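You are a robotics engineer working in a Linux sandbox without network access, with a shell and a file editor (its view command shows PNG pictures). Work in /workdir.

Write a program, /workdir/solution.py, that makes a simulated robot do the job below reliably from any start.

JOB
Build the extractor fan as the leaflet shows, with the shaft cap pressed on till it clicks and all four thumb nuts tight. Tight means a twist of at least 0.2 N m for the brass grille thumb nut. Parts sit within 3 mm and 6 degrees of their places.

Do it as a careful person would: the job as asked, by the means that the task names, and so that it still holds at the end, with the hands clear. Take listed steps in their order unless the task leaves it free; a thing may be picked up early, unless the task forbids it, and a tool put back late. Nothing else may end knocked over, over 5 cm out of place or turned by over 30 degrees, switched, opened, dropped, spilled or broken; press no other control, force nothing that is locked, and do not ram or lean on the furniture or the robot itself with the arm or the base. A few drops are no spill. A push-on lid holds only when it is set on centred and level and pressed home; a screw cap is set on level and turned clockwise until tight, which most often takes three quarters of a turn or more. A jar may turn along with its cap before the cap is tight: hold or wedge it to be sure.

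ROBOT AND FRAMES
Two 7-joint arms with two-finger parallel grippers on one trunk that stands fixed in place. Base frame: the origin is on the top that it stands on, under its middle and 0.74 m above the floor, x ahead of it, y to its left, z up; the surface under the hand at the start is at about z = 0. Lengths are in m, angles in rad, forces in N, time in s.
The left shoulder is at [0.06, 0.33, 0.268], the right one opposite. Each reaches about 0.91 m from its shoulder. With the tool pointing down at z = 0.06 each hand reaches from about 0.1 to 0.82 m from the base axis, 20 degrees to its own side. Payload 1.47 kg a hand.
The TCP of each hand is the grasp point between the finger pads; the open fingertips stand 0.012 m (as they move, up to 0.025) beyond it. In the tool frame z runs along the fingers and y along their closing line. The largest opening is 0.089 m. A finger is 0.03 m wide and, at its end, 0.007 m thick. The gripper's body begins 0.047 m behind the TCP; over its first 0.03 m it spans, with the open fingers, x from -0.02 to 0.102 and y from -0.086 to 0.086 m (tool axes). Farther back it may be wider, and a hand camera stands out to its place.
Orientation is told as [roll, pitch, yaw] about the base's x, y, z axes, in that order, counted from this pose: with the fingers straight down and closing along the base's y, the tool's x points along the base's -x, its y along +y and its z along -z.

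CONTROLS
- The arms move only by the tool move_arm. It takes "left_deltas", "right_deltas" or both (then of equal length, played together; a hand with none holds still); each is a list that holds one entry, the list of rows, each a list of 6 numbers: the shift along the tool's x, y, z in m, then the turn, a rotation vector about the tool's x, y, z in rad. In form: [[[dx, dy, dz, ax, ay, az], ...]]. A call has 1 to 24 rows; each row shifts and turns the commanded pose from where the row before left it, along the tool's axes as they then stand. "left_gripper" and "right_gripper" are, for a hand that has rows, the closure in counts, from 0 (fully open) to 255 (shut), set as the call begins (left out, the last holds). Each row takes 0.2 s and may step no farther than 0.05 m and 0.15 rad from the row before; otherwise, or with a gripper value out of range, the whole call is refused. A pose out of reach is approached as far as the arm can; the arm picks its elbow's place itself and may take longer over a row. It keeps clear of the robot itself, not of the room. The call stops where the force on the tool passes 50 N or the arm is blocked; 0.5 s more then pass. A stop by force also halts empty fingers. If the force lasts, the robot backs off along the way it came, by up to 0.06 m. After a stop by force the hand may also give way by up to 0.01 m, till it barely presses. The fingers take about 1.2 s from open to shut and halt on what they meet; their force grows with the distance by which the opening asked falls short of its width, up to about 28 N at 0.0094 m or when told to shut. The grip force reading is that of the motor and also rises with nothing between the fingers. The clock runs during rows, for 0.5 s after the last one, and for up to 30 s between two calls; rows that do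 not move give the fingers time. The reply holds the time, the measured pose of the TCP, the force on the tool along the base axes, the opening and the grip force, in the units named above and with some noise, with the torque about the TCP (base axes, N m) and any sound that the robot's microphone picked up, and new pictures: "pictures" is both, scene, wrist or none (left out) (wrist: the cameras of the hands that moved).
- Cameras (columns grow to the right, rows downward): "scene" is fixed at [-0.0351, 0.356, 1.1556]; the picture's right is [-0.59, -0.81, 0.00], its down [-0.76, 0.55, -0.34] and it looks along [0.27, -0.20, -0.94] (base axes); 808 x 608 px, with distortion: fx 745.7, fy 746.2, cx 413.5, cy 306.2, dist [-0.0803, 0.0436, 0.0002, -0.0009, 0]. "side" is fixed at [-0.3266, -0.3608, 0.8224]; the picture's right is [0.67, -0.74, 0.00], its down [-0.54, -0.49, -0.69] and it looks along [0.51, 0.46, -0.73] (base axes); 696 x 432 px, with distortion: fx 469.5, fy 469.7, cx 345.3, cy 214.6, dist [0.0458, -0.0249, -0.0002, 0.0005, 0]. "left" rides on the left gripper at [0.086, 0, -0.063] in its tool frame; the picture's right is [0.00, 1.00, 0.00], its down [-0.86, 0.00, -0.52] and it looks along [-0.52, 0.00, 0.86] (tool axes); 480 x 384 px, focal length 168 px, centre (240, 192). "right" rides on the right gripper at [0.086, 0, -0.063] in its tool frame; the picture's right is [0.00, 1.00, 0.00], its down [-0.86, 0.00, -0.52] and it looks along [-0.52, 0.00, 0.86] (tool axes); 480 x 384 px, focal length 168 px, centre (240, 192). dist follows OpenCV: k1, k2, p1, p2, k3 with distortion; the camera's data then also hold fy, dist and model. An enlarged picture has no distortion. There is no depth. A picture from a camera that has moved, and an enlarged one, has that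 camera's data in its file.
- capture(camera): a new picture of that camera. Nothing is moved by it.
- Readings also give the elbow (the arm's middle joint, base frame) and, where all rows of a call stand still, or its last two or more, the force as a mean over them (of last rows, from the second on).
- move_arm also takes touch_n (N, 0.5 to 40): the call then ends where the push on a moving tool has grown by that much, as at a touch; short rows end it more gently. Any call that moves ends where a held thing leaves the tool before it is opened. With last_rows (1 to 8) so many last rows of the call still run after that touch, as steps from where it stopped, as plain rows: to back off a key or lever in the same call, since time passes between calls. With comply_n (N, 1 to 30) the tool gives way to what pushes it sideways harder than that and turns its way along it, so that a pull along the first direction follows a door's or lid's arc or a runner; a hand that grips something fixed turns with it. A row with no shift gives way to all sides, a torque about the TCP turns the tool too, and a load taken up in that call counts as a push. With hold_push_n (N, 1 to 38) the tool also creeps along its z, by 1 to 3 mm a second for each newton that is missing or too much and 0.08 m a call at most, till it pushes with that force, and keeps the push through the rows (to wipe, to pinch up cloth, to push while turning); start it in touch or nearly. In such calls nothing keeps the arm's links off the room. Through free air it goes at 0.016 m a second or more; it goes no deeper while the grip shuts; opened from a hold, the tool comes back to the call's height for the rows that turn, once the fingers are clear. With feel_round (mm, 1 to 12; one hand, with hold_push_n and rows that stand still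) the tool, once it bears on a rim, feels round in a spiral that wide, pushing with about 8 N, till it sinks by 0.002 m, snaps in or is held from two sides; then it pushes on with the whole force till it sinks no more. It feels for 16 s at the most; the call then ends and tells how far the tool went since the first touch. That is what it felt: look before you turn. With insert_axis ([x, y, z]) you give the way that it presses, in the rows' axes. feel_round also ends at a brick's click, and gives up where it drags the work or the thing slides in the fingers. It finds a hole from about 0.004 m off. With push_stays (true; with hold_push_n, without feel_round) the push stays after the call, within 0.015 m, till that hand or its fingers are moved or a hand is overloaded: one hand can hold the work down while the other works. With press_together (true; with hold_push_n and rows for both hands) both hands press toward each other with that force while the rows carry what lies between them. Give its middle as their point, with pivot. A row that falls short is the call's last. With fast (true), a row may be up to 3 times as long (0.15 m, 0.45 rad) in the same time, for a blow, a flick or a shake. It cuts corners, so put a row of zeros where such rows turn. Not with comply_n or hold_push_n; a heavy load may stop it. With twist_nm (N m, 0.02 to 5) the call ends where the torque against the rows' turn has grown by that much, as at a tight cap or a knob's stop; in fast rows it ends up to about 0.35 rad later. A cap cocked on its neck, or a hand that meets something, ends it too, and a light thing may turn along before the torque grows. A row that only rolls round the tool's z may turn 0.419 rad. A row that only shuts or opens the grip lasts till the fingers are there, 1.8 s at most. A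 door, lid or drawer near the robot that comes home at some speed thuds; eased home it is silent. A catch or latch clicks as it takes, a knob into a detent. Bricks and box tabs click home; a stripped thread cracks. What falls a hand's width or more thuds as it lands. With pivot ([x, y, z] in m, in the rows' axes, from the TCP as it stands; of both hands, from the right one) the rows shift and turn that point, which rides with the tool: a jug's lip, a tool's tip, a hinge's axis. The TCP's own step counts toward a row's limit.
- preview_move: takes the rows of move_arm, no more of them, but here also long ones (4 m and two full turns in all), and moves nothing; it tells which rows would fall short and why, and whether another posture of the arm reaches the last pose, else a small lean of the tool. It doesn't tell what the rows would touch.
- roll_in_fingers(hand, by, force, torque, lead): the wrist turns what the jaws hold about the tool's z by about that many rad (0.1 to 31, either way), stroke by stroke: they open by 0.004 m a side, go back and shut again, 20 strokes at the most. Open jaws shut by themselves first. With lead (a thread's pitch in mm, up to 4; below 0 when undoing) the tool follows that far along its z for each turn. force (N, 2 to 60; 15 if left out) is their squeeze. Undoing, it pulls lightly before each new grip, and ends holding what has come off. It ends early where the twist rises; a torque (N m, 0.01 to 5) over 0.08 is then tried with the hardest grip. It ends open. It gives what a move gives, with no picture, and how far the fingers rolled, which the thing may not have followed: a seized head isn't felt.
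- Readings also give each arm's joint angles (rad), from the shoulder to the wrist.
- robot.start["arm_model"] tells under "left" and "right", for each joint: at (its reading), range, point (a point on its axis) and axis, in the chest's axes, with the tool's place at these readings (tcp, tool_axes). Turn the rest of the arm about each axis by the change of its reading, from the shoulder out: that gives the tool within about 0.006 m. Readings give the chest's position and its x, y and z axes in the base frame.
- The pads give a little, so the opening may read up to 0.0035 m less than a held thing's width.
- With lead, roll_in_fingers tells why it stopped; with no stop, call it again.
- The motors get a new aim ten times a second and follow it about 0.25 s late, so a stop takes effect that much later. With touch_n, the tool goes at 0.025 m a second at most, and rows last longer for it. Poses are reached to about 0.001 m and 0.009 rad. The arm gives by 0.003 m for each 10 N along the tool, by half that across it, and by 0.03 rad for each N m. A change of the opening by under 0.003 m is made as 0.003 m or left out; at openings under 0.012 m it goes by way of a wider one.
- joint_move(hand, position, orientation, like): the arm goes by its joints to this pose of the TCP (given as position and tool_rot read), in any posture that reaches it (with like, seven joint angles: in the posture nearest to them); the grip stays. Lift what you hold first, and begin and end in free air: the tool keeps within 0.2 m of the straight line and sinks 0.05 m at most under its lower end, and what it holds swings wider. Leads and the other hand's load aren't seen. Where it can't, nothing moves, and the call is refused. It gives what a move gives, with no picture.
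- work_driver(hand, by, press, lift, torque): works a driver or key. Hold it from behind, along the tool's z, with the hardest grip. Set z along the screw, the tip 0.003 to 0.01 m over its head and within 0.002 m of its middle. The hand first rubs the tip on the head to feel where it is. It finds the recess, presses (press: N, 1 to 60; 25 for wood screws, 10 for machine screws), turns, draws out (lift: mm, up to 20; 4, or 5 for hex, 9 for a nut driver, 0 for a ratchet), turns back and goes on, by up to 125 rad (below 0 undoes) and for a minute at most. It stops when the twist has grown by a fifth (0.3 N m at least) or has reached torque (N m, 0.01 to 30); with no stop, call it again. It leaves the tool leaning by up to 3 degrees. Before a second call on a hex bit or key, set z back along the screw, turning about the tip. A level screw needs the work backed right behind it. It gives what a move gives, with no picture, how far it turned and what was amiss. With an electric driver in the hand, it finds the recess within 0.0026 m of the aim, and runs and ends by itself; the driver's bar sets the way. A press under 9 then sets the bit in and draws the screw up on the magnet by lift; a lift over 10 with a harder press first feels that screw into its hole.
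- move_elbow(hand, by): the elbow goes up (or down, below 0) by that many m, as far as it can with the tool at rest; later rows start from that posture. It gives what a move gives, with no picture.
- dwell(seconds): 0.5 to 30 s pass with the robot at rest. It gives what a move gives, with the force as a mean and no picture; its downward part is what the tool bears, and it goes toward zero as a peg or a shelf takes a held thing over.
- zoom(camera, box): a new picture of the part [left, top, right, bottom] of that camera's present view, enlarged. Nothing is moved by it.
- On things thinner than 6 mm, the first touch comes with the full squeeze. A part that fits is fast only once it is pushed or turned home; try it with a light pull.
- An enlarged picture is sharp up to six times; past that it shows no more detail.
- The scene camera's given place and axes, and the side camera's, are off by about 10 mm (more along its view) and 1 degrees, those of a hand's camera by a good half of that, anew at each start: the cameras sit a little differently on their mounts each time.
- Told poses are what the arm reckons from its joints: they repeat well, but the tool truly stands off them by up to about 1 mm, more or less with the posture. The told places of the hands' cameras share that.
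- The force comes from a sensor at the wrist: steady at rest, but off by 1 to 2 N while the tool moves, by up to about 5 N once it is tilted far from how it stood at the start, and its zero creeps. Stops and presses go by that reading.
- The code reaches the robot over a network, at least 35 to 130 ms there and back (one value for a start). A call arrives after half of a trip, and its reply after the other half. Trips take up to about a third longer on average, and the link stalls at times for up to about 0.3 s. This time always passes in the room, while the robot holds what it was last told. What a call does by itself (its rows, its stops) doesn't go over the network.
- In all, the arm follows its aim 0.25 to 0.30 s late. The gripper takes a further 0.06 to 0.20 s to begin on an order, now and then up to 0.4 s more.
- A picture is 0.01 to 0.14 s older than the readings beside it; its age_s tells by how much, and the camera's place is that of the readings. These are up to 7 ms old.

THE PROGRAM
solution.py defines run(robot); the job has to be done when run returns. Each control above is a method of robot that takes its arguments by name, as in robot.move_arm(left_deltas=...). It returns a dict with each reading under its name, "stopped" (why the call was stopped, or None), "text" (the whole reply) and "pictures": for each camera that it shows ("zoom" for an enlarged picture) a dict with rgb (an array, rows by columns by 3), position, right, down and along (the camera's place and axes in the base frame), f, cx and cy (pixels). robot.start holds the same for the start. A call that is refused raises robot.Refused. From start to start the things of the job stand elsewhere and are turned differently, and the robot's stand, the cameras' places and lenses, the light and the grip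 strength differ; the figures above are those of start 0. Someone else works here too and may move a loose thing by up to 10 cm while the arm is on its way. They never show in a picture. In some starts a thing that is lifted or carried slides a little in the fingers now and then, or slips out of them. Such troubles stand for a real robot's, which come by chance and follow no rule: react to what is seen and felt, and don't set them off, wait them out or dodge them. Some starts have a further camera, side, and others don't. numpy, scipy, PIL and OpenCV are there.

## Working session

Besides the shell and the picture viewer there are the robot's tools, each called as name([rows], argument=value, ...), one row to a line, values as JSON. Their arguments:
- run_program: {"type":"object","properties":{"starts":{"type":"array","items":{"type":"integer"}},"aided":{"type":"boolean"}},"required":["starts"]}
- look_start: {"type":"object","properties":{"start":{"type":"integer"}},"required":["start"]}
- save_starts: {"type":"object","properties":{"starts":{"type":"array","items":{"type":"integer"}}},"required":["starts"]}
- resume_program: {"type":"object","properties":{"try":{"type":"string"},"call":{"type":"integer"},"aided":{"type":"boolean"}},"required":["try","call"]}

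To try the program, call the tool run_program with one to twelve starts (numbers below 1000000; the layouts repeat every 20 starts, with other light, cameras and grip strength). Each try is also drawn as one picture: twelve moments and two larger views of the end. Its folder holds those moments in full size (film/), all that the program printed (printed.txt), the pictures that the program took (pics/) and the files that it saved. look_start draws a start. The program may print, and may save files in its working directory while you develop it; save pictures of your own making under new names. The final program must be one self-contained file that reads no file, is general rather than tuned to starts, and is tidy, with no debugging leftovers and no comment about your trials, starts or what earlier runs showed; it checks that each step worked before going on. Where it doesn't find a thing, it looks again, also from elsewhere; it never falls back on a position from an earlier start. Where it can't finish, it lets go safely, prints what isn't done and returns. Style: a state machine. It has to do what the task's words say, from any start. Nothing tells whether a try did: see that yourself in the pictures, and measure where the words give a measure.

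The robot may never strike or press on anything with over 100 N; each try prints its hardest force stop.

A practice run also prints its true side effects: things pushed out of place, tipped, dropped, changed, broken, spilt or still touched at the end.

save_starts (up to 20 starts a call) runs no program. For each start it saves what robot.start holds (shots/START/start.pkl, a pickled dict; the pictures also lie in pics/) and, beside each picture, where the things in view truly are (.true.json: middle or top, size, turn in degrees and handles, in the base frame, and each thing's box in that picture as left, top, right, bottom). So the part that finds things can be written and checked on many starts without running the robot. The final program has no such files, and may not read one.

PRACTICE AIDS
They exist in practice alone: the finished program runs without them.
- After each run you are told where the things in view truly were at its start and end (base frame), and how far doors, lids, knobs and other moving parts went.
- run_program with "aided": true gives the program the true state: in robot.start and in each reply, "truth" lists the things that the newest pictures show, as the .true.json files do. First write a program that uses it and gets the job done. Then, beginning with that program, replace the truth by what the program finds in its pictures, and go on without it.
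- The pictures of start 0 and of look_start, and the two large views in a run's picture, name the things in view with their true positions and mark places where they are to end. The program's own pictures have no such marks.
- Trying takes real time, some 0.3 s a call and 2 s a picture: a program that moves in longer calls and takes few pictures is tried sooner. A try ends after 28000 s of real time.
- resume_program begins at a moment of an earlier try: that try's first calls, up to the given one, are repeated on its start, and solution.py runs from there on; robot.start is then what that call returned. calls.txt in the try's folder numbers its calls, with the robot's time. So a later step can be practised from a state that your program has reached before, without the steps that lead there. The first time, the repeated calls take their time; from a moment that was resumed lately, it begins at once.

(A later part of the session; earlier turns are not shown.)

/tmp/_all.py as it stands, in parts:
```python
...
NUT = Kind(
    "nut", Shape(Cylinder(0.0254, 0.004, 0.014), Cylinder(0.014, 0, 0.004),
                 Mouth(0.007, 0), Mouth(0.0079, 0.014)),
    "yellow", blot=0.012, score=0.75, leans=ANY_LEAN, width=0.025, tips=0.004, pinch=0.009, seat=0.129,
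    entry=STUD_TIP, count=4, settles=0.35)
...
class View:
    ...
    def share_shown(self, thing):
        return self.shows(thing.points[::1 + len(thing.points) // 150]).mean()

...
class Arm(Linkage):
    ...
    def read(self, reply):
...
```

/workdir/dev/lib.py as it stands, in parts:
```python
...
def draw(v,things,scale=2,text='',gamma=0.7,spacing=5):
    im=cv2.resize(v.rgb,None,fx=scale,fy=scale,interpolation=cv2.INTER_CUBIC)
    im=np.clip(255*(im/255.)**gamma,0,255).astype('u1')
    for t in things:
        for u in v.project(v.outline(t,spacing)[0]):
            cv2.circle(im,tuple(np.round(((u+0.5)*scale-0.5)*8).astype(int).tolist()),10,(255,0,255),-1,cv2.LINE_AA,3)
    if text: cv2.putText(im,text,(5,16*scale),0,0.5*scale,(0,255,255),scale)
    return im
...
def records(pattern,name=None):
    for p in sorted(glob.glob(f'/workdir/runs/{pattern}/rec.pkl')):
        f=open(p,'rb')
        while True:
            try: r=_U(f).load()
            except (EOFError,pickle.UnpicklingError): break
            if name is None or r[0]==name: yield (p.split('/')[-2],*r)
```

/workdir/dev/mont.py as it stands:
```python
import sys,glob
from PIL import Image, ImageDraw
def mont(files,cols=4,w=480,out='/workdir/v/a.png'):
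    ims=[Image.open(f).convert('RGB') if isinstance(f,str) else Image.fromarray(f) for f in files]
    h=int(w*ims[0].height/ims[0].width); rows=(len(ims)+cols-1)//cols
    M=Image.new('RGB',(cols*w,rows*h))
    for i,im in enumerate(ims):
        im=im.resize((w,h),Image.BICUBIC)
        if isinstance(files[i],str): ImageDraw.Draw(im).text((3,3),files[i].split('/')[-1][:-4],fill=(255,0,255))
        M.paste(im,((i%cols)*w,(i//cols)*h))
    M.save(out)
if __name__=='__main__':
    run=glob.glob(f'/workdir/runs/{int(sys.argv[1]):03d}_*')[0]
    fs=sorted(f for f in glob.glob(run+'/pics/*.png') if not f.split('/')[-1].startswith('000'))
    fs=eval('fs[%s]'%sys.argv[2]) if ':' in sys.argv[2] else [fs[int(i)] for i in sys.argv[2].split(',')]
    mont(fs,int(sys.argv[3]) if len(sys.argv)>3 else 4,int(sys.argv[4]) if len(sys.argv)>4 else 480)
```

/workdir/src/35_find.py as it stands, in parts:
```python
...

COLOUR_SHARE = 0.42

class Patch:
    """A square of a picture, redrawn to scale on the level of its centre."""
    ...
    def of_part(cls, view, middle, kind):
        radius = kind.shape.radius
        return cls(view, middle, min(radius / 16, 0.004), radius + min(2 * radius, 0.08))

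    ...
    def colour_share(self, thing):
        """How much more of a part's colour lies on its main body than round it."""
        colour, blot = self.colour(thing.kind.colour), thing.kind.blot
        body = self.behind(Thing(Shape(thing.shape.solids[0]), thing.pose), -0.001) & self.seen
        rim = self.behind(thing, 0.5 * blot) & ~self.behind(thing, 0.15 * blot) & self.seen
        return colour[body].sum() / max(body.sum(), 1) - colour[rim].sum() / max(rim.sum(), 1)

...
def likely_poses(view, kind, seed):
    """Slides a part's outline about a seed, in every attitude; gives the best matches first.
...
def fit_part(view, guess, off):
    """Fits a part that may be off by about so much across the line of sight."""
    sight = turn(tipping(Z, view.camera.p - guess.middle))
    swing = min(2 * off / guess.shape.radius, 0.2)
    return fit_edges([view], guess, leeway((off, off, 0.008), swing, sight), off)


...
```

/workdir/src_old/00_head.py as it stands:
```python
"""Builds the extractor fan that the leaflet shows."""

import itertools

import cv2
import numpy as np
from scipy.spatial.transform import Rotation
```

View /workdir/v/a.png

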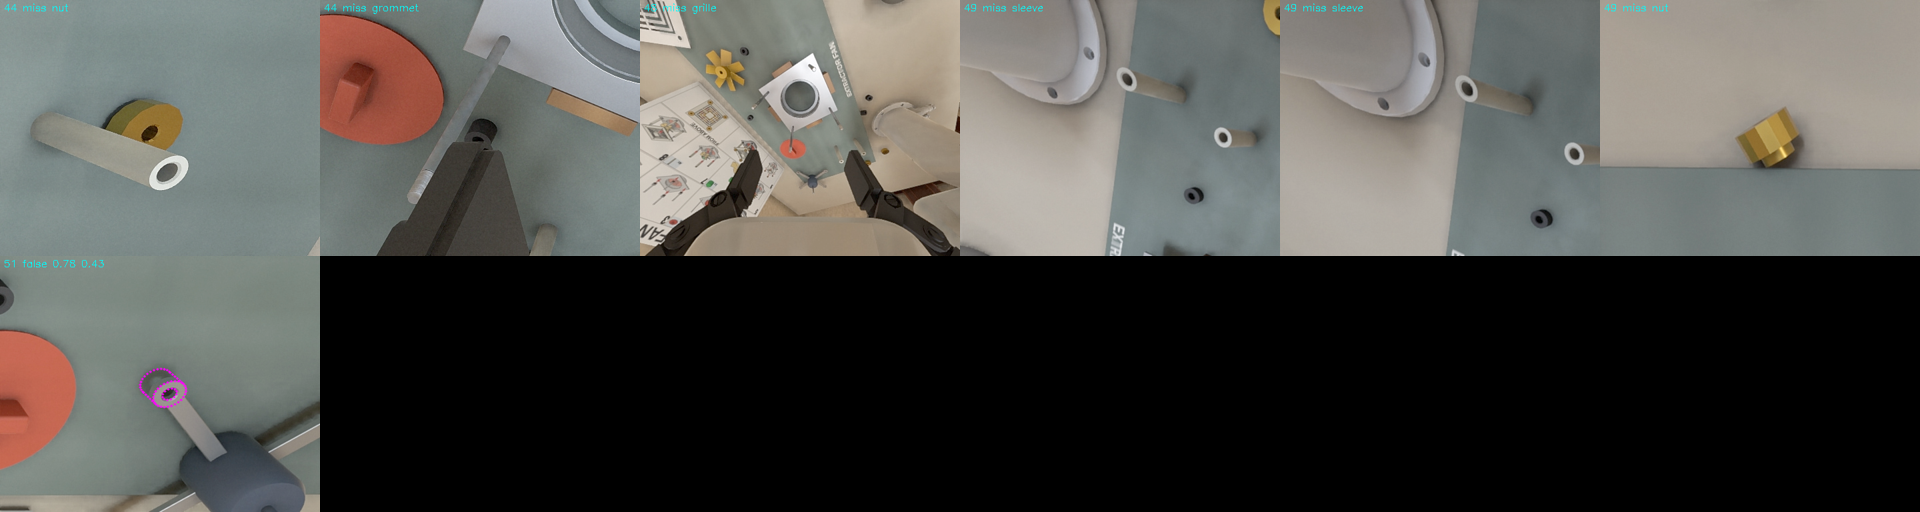

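```bash
cd /workdir && sed -i 's/^COLOUR_SHARE = 0.42/COLOUR_SHARE = 0.45/' src/35_find.py && cat > /tmp/t9.py <<'P'
exec(open('/workdir/dev/lib.py').read()); exec(open('/workdir/dev/data.py').read())
ims=[]
for run,_,(v,k,seed),f in records('016_start49','recognise'):
    if k is NUT and f is None:
        g=likely_poses(v,k,seed); fs=[fit_part(v,x,0.002) for x in g]
        o=np.argsort([-f.score for f in fs])[:3]
        for i in o: print(i,fs[i].score,fs[i].thing.pose.tilt,fs[i].thing.middle,Patch.of_part(v,fs[i].thing.middle,k).colour_share(fs[i].thing),v.share_shown(fs[i].thing)); ims.append(draw(v,[fs[i].thing],2)[250:550,330:630])
mont(ims,3,400)
P
python3 /tmp/t9.py
```

```text
35 0.5963384351440425 1.5729664131398928 [ 0.2392 -0.2825  0.0282] 0.5112212758631166 1.0
2 0.5787263414851315 1.212271338676894 [ 0.247  -0.2856  0.0144] 0.9661458333333334 1.0
41 0.5685867411162414 2.176162476715417 [ 0.2487 -0.2907  0.01  ] 0.8943898557680163 1.0
```

View /workdir/v/a.png

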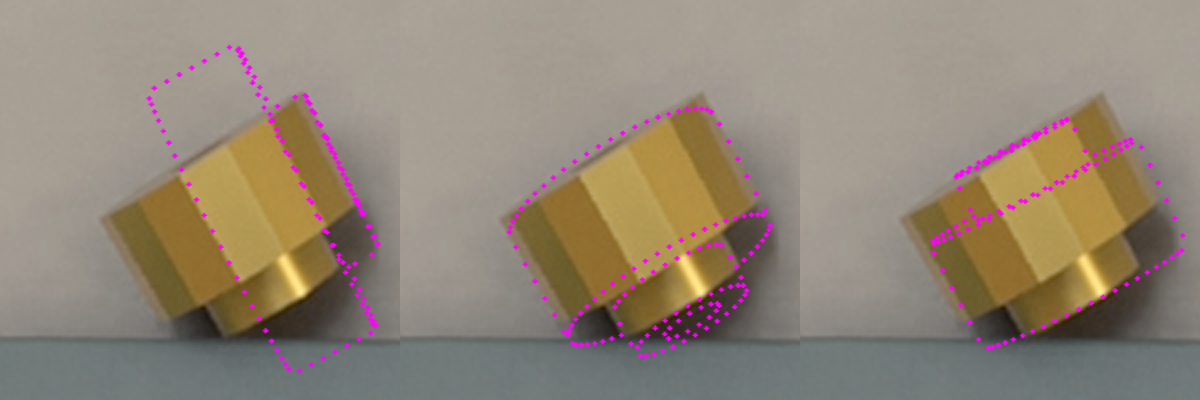

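```bash
cd /workdir; wc -l src/*.py dev/*.py; cat src/00_head.py src/10_geometry.py src/20_parts.py
```

```text
    20 src/00_head.py
   297 src/10_geometry.py
   113 src/20_parts.py
   193 src/30_vision.py
   150 src/35_find.py
   270 src/40_arm.py
   209 src/45_cell.py
    87 src/47_scout.py
    48 dev/armfit.py
    34 dev/collect.py
    17 dev/common.py
    25 dev/data.py
    20 dev/e1.py
    42 dev/e2.py
    38 dev/e3.py
    59 dev/e4.py
    36 dev/e5.py
    18 dev/e6.py
    39 dev/e7.py
    29 dev/e8.py
    68 dev/exp_base.py
    19 dev/f1.py
    52 dev/f2.py
     7 dev/fake.py
    37 dev/hook.py
    34 dev/kin0.py
    71 dev/lib.py
    16 dev/mont.py
    26 dev/survey.py
    26 dev/util.py
  2100 total
"""Builds the extractor fan that the leaflet shows.

The hand cameras are calibrated on the fan's frame, the bench is searched for the parts, and a
state machine (class Job) then picks, fits and checks them one by one in the leaflet's order.
Lengths are in m, angles in rad, forces in N. A part's origin is the middle of its underside.
"""

import copy
import functools
import heapq
import itertools
from collections import namedtuple
from dataclasses import dataclass

import cv2
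import numpy as np
from numpy.lib.stride_tricks import sliding_window_view
from scipy.optimize import least_squares
from scipy.spatial.distance import cdist
from scipy.spatial.transform import Rotation
# ---------------------------------------------------------------- geometry

X, Y, Z = np.eye(3)
TOOL_DOWN = np.diag([-1.0, 1.0, -1.0])
norm = np.linalg.norm


def vec(*v):
    return np.array(v, float)


def unit(v):
    return v / np.maximum(norm(v, axis=-1, keepdims=True), 1e-12)


def flat(v):
    return v * (1, 1, 0)


def heading(a):
    return vec(np.cos(a), np.sin(a), 0)


def angle(a, b):
    return float(np.arccos(np.clip(unit(a) @ unit(b), -1, 1)))


def wrap(a, period=2 * np.pi):
    return (a + period / 2) % period - period / 2


def around(count):
    return np.arange(count) * 2 * np.pi / count


def turn(v):
    """The rotation matrix of a rotation vector."""
    return cv2.Rodrigues(np.asarray(v, float))[0]


def turn_of(R):
    """The rotation vector of a rotation matrix."""
    return Rotation.from_matrix(R).as_rotvec()


def tipping(a, b):
    """The rotation vector of the shortest turn from direction a to direction b."""
    axis = np.cross(a, b)
    if norm(axis) < 1e-9:
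        axis = np.cross(a, X if abs(a[0]) < 0.9 else Y)
    return unit(axis) * angle(a, b)


class Pose:
    """A place p and axes R (columns)."""

    def __init__(self, p=(0, 0, 0), R=np.eye(3)):
        self.p, self.R = np.array(p, float), np.array(R, float)

    def __matmul__(self, other):
        return Pose(self.out(other.p), self.R @ other.R)

    def inv(self):
        return Pose(-self.p @ self.R, self.R.T)

    def out(self, points):
        return np.asarray(points, float) @ self.R.T + self.p

    def into(self, points):
        return (np.asarray(points, float) - self.p) @ self.R

    def shifted(self, d):
        return Pose(self.p + d, self.R)

    def turned(self, v, about=None):
        about = self.p if about is None else about
        return Pose(about + turn(v) @ (self.p - about), turn(v) @ self.R)

    def towards(self, other, share):
        step = turn_of(other.R @ self.R.T)
        return Pose(self.p + share * (other.p - self.p), turn(share * step) @ self.R)

    def turn_to(self, other):
        return float(norm(turn_of(self.R.T @ other.R)))

    @property
    def axis(self):
        return self.R[:, 2]

    @property
    def yaw(self):
        return float(np.arctan2(self.R[1, 0], self.R[0, 0]))

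    @property
    def tilt(self):
        return angle(self.axis, Z)


def upright(p, yaw=0.0):
    return Pose(p, turn(Z * yaw))


def pointing_down(yaw, pitch=0.0):
    """Tool axes with the fingers down; a positive pitch lifts the camera's side."""
    return turn(Z * yaw) @ turn(Y * pitch) @ TOOL_DOWN


# ---------------------------------------------------------------- solids
# Each solid gives its edges as seen from an eye (rows of point and tangent), tells which
# points it hides from that eye, and gives the distance of points from it.

def ring(centre, r, step, u=X, v=Y):
    a = around(int(np.clip(2 * np.pi * r / step, 12, 160)))[:, None]
    return np.hstack([centre + r * (np.cos(a) * u + np.sin(a) * v), np.cos(a) * v - np.sin(a) * u])


def line(a, b, step):
    n = int(min(norm(b - a) / step, 60))
    t = ((np.arange(n) + 0.5) / max(n, 1))[:, None]
    return np.hstack([a + t * (b - a), np.tile(unit(b - a), (n, 1))])


def crossing(o, d, r):
    """The range of t over which o + t d lies within r of the origin; empty if it never does."""
    a = (d ** 2).sum(-1) + 1e-15
    b = (d * o).sum(-1) / a
    half = np.sqrt(np.maximum(b * b - ((o ** 2).sum(-1) - r ** 2) / a, 0))
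    return np.maximum(-b - half, 0), np.minimum(half - b, 1)


def beyond(excess):
    """The signed distance from a solid, given how far a point lies past each of its bounds."""
    return norm(np.maximum(excess, 0), axis=-1) + np.minimum(excess.max(-1), 0)


class Cylinder:
    def __init__(self, diameter, z0, z1, at=(0, 0), rims=(True, True)):
        self.r, self.ends, self.rims = diameter / 2, vec(z0, z1), list(rims)
        self.c = vec(at[0], at[1], 0)
        self.points = np.vstack([ring(self.c + Z * z, self.r, 0.004)[:, :3] for z in self.ends])

    def edges(self, eye, step):
        found = [ring(self.c + Z * z, self.r, step) for z in self.ends[self.rims]]
        d = flat(eye - self.c)
        for sign in (-1, 1) if norm(d) > 1.05 * self.r else ():
            a = np.arctan2(d[1], d[0]) + sign * np.arccos(self.r / norm(d))
            foot = self.c + self.r * heading(a)
            found.append(line(foot + Z * self.ends[0], foot + Z * self.ends[1], step))
        return found

    def hides(self, eye, points, grow):
        o, d = eye - self.c, points - eye
        first, last = crossing(o[:2], d[:, :2], self.r + grow)
        t = (self.ends + (-grow, grow) - o[2])[:, None] / (d[:, 2] + 1e-15)
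        return np.maximum(first, t.min(0)) < np.minimum(last, t.max(0))

    def distance(self, points):
        radial = norm((points - self.c)[:, :2], axis=1) - self.r
        axial = np.maximum(self.ends[0] - points[:, 2], points[:, 2] - self.ends[1])
        return beyond(np.stack([radial, axial], 1))


class Box:
    def __init__(self, low, high, frame=Pose()):
        self.ends, self.frame = np.sort([low, high], axis=0), frame
        corners = frame.out(list(itertools.product(*self.ends.T)))
        self.lines = [(corners[i], corners[i | bit]) for i in range(8) for bit in (1, 2, 4)
                      if not i & bit]
        self.points = np.vstack([corners] + [e[:, :3] for e in self.edges(None, 0.006)])

    def edges(self, eye, step):
        return [line(a, b, step) for a, b in self.lines]

    def hides(self, eye, points, grow):
        d = (points - eye) @ self.frame.R + 1e-15
        t = (self.ends + [[-grow], [grow]] - self.frame.into(eye))[:, None] / d
        return np.maximum(t.min(0).max(1), 0) < np.minimum(t.max(0).min(1), 1)

    def distance(self, points):
        local = self.frame.into(points)
        return beyond(np.maximum(self.ends[0] - local, local - self.ends[1]))


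class Dome:
    """A flattened ball on the part's axis."""

    def __init__(self, diameter, z, rise):
        self.c, self.size = Z * z, vec(diameter / 2, diameter / 2, rise)
        self.points = vec(self.c + Z * rise)

    def edges(self, eye, step):
        o = (eye - self.c) / self.size
        axes = turn(tipping(Z, o)).T
        rim = ring(o / (o @ o), np.sqrt(1 - 1 / (o @ o)), step / self.size[0], axes[0], axes[1])
        return [np.hstack([self.c + rim[:, :3] * self.size, unit(rim[:, 3:] * self.size)])]

    def hides(self, eye, points, grow):
        size = self.size + grow
        return np.less(*crossing((eye - self.c) / size, (points - eye) / size, 1))

    def distance(self, points):
        d = points - self.c
        return norm(d, axis=1) * (1 - 1 / (norm(d / self.size, axis=1) + 1e-9))


class Mouth:
    """The rim of a hole: an edge that hides nothing."""

    def __init__(self, diameter, z, at=(0, 0)):
        self.c, self.r = vec(at[0], at[1], z), diameter / 2
        self.points = np.zeros((0, 3))

    def edges(self, eye, step):
        return [ring(self.c, self.r, step)]

    def hides(self, eye, points, grow):
        return np.zeros(len(points), bool)

    def distance(self, points):
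        return np.ones(len(points))


class Balls:
    def __init__(self, centres, radii):
        self.centres, self.radii = centres, radii
        self.points = np.vstack([centres + radii[:, None] * d for d in (X, Y, Z, -X, -Y, -Z)])

    def hides(self, eye, points, grow):
        o = (eye - self.centres)[:, None]
        return np.less(*crossing(o, points - eye, self.radii[:, None] + grow)).any(0)

    def distance(self, points):
        return (cdist(points, self.centres) - self.radii).min(1)


class Shape:
    """Solids that form one rigid body."""

    def __init__(self, *solids):
        self.solids = solids
        self.points = np.vstack([s.points for s in solids])
        self.centre = (self.points.min(0) + self.points.max(0)) / 2
        self.radius = norm(self.points - self.centre, axis=1).max()

    def edges(self, eye, step):
        return np.vstack([e for s in self.solids for e in s.edges(eye, step)])

    def hides(self, eye, points, grow=0.0):
        return np.any([s.hides(eye, points, grow) for s in self.solids], axis=0)

    def distance(self, points):
        return np.min([s.distance(points) for s in self.solids], axis=0)


class Thing:
    """A shape at a pose; kind is set if it is one of the fan's parts."""

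    def __init__(self, shape, pose=Pose(), kind=None):
        self.shape, self.pose, self.kind = shape, pose, kind
        self.middle = pose.out(shape.centre)

    def at(self, pose):
        return Thing(self.shape, pose, self.kind)

    def points(self):
        return self.pose.out(self.shape.points)

    @property
    def foot(self):
        return self.points[:, 2].min()

    def hides(self, eye, points, grow=0.0):
        """Which of the points it hides from the eye."""
        hidden = np.less(*crossing(eye - self.middle, points - eye, self.shape.radius + grow))
        if hidden.any():
            into = self.pose.into
            hidden[hidden] = self.shape.hides(into(eye), into(points[hidden]), grow)
        return hidden

    def room(self, points, radii=0.0, enough=0.03):
        """The distance to the nearest of some points or balls, or enough if it is more."""
        radii = np.broadcast_to(radii, len(points))
        near = norm(points - self.middle, axis=1) < self.shape.radius + radii + enough
        if not near.any():
            return enough
        return min(enough, (self.shape.distance(self.pose.into(points[near])) - radii[near]).min())

    def gap(self, other, enough=0.03):
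        """The distance to another thing, or enough if it is more."""
        if norm(self.middle - other.middle) > self.shape.radius + other.shape.radius + enough:
            return enough
        return min(self.room(other.points, 0, enough), other.room(self.points, 0, enough))


def least_gap(things, others, enough=0.03):
    return min((a.gap(b, enough) for a in things for b in others), default=enough)
# ---------------------------------------------------------------- the fan and the bench

STUDS = [vec(a, b, 0) * 0.058 for a, b in ((1, 1), (-1, 1), (-1, -1), (1, -1))]
MAT_TOP = 0.009
PLATE_TOP = 0.036       # this and all heights of the build count from the frame's underside
STUD_TIP = 0.142
SHAFT_TIP = 0.111


@dataclass(eq=False)
class Kind:
    """One sort of part: its shape (main body first), its look, how it is held, where it goes."""

    name: str
    shape: Shape
    colour: str
    blot: float             # radius of its patch of colour
    score: float            # the share of its outline that a picture must bear out
    leans: tuple            # the leans in which it may be found lying
    width: float            # across the fingers
    tips: float             # height of the fingertips on the part, in a straight grip
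    pinch: float            # height of the middle of what the pads bear on
    seat: float             # its height in the finished fan
    entry: float            # its height where it first meets what it slips on to
    sides: int = 0          # the ways in which it can be gripped and fitted; 0 if it is round
    repeats: int = 0        # how often its look repeats in a turn; 0 if it is round
    count: int = 1
    squeeze: float = 0.0    # the opening that holds it; 0 is the full grip
    settles: float = 0.15   # the lean from which it falls back upright
    either_end: bool = False

    def at(self, pose):
        return Thing(self.shape, pose, self)

    def attitudes(self):
        """The ways in which it may lie, closely enough spaced for a fit to start from."""
        step = np.clip(0.007 / self.shape.radius, 0.12, 0.4)
        yaws = around(1 + int(2 * np.pi / self.repeats / step)) / self.repeats if self.repeats else [0]
        return [turn(lean * heading(towards)) @ turn(Z * yaw) for lean in self.leans
                for towards in around(1 + int(2 * np.pi * np.sin(lean) / step)) for yaw in yaws]


def spoke(a):
    return Pose(R=turn(Z * a))


def blade(a):
    return Box((0.011, -0.0103, -0.0005), (0.047, 0.0103, 0.0005),
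               Pose(Z * 0.007, turn(Z * (a - np.pi / 2)) @ turn(X * 0.387)))


FRAME = Shape(
    Box((-0.075, -0.075, PLATE_TOP - 0.004), (0.075, 0.075, PLATE_TOP)), Mouth(0.102, PLATE_TOP),
    *[Cylinder(0.006, PLATE_TOP, STUD_TIP - 0.0012, s, (False, False)) for s in STUDS],
    *[Mouth(0.0036, STUD_TIP, s) for s in STUDS])
FRAME_BULK = Shape(
    *[Box((0.051, -0.075, 0), (0.075, 0.075, PLATE_TOP), spoke(a)) for a in around(4)],
    *[Box((0.051, -0.02, 0), (0.07, 0.02, PLATE_TOP), spoke(a + np.pi / 4)) for a in around(4)],
    *[Box((0.07, -0.03, 0), (0.095, 0.03, 0.02), spoke(a)) for a in around(4)],
    *[Cylinder(0.006, PLATE_TOP, STUD_TIP, s) for s in STUDS])

ANY_LEAN = (0, 0.4, 0.8, 1.2, np.pi / 2, 2.2, np.pi)
FLAP = Kind(
    "flap", Shape(Cylinder(0.098, 0, 0.003), Box((-0.0058, -0.0166, 0.003), (0.0058, 0.0166, 0.0202))),
    "red", blot=0.045, score=0.66, leans=(0,), width=0.012, tips=0.006, pinch=0.014, seat=0.010,
    entry=PLATE_TOP, sides=2, repeats=2)
GROMMET = Kind(
    "grommet", Shape(Cylinder(0.016, 0, 0.012), Mouth(0.007, 0), Mouth(0.007, 0.012)),
    "black", blot=0.008, score=0.78, leans=ANY_LEAN[:5], width=0.016, tips=0.0025, pinch=0.006, seat=PLATE_TOP,
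    entry=STUD_TIP, count=4, squeeze=0.0148, settles=0.45, either_end=True)
MOTOR = Kind(
    "motor", Shape(
        Cylinder(0.044, 0, 0.0366), Cylinder(0.038, 0.0366, 0.042, rims=(False, True)),
        Cylinder(0.006, 0.042, 0.0738, rims=(False, False)), Mouth(0.0036, 0.075),
        *[Box((0.02, -0.0048, 0.012), (0.075, 0.0048, 0.016), spoke(a + np.pi / 4)) for a in around(4)],
        *[Cylinder(0.0172, 0.012, 0.016, s) for s in STUDS], *[Mouth(0.0087, 0.016, s) for s in STUDS]),
    "blue", blot=0.022, score=0.62, leans=(0, 0.22), width=0.044, tips=0.019, pinch=0.029, seat=PLATE_TOP,
    entry=STUD_TIP - 0.012, sides=4, repeats=4)
IMPELLER = Kind(
    "impeller", Shape(Cylinder(0.026, 0, 0.0262), Mouth(0.0078, 0), Mouth(0.0078, 0.0262),
                      *[blade(a) for a in around(7)]),
    "yellow", blot=0.038, score=0.7, leans=(0, np.pi), width=0.026, tips=0.016, pinch=0.021, seat=0.078,
    entry=SHAFT_TIP, repeats=7)
CAP = Kind(
    "cap", Shape(Cylinder(0.018, 0, 0.012), Dome(0.018, 0.012, 0.003), Mouth(0.007, 0)),
    "green", blot=0.009, score=0.74, leans=ANY_LEAN, width=0.018, tips=0.004, pinch=0.007, seat=0.105,
    entry=SHAFT_TIP, settles=0.4)
SLEEVE = Kind(
    "sleeve", Shape(Cylinder(0.013, 0, 0.072), Mouth(0.007, 0), Mouth(0.007, 0.072)),
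    "cream", blot=0.007, score=0.78, leans=(0, np.pi / 2), width=0.013, tips=0.047, pinch=0.058, seat=0.052,
    entry=STUD_TIP, count=4, settles=0.0, either_end=True)
GRILLE = Kind(
    "grille", Shape(Box((-0.075, -0.075, 0), (0.075, 0.075, 0.005)),
                    Box((-0.0168, -0.0168, 0.005), (0.0168, 0.0168, 0.0195)),
                    *[Mouth(0.0078, 0.005, s) for s in STUDS]),
    "white", blot=0.07, score=0.68, leans=(0,), width=0.034, tips=0.007, pinch=0.013, seat=0.124,
    entry=STUD_TIP, sides=4, repeats=4)
NUT = Kind(
    "nut", Shape(Cylinder(0.0254, 0.004, 0.014), Cylinder(0.014, 0, 0.004),
                 Mouth(0.007, 0), Mouth(0.0079, 0.014)),
    "yellow", blot=0.012, score=0.75, leans=ANY_LEAN, width=0.025, tips=0.004, pinch=0.009, seat=0.129,
    entry=STUD_TIP, count=4, settles=0.35)
LEAFLET_ORDER = (FLAP, GROMMET, MOTOR, IMPELLER, CAP, SLEEVE, GRILLE, NUT)

# The bench's fixtures, counted from the point of its top under the frame.
MAT = Box((-0.135, -0.39, -0.02), (0.195, 0.39, MAT_TOP))
TOP = Box((-0.405, -0.68, -0.04), (0.405, 0.68, 0))
WALLS = (Box((0.405, -1, -0.1), (0.7, 1, 1.5)), Box((-0.8, 0.695, -0.1), (0.5, 1, 1.5)),
         Box((-0.8, -1, -0.1), (0.5, -0.695, 1.5)))
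LEAFLET = Box((0, -0.215, 0), (0.1, 0.215, 0.3), Pose(X * 0.21, turn(Y * 0.5)))
MAST = Shape(Cylinder(0.095, 0, 0.08), Box((-0.11, -0.028, 0.07), (0.065, 0.028, 0.115)),
             Box((-0.02, -0.02, 0), (0.02, 0.02, 1.0), Pose((-0.012, 0, 0.11), turn(Y * -0.25))))
```

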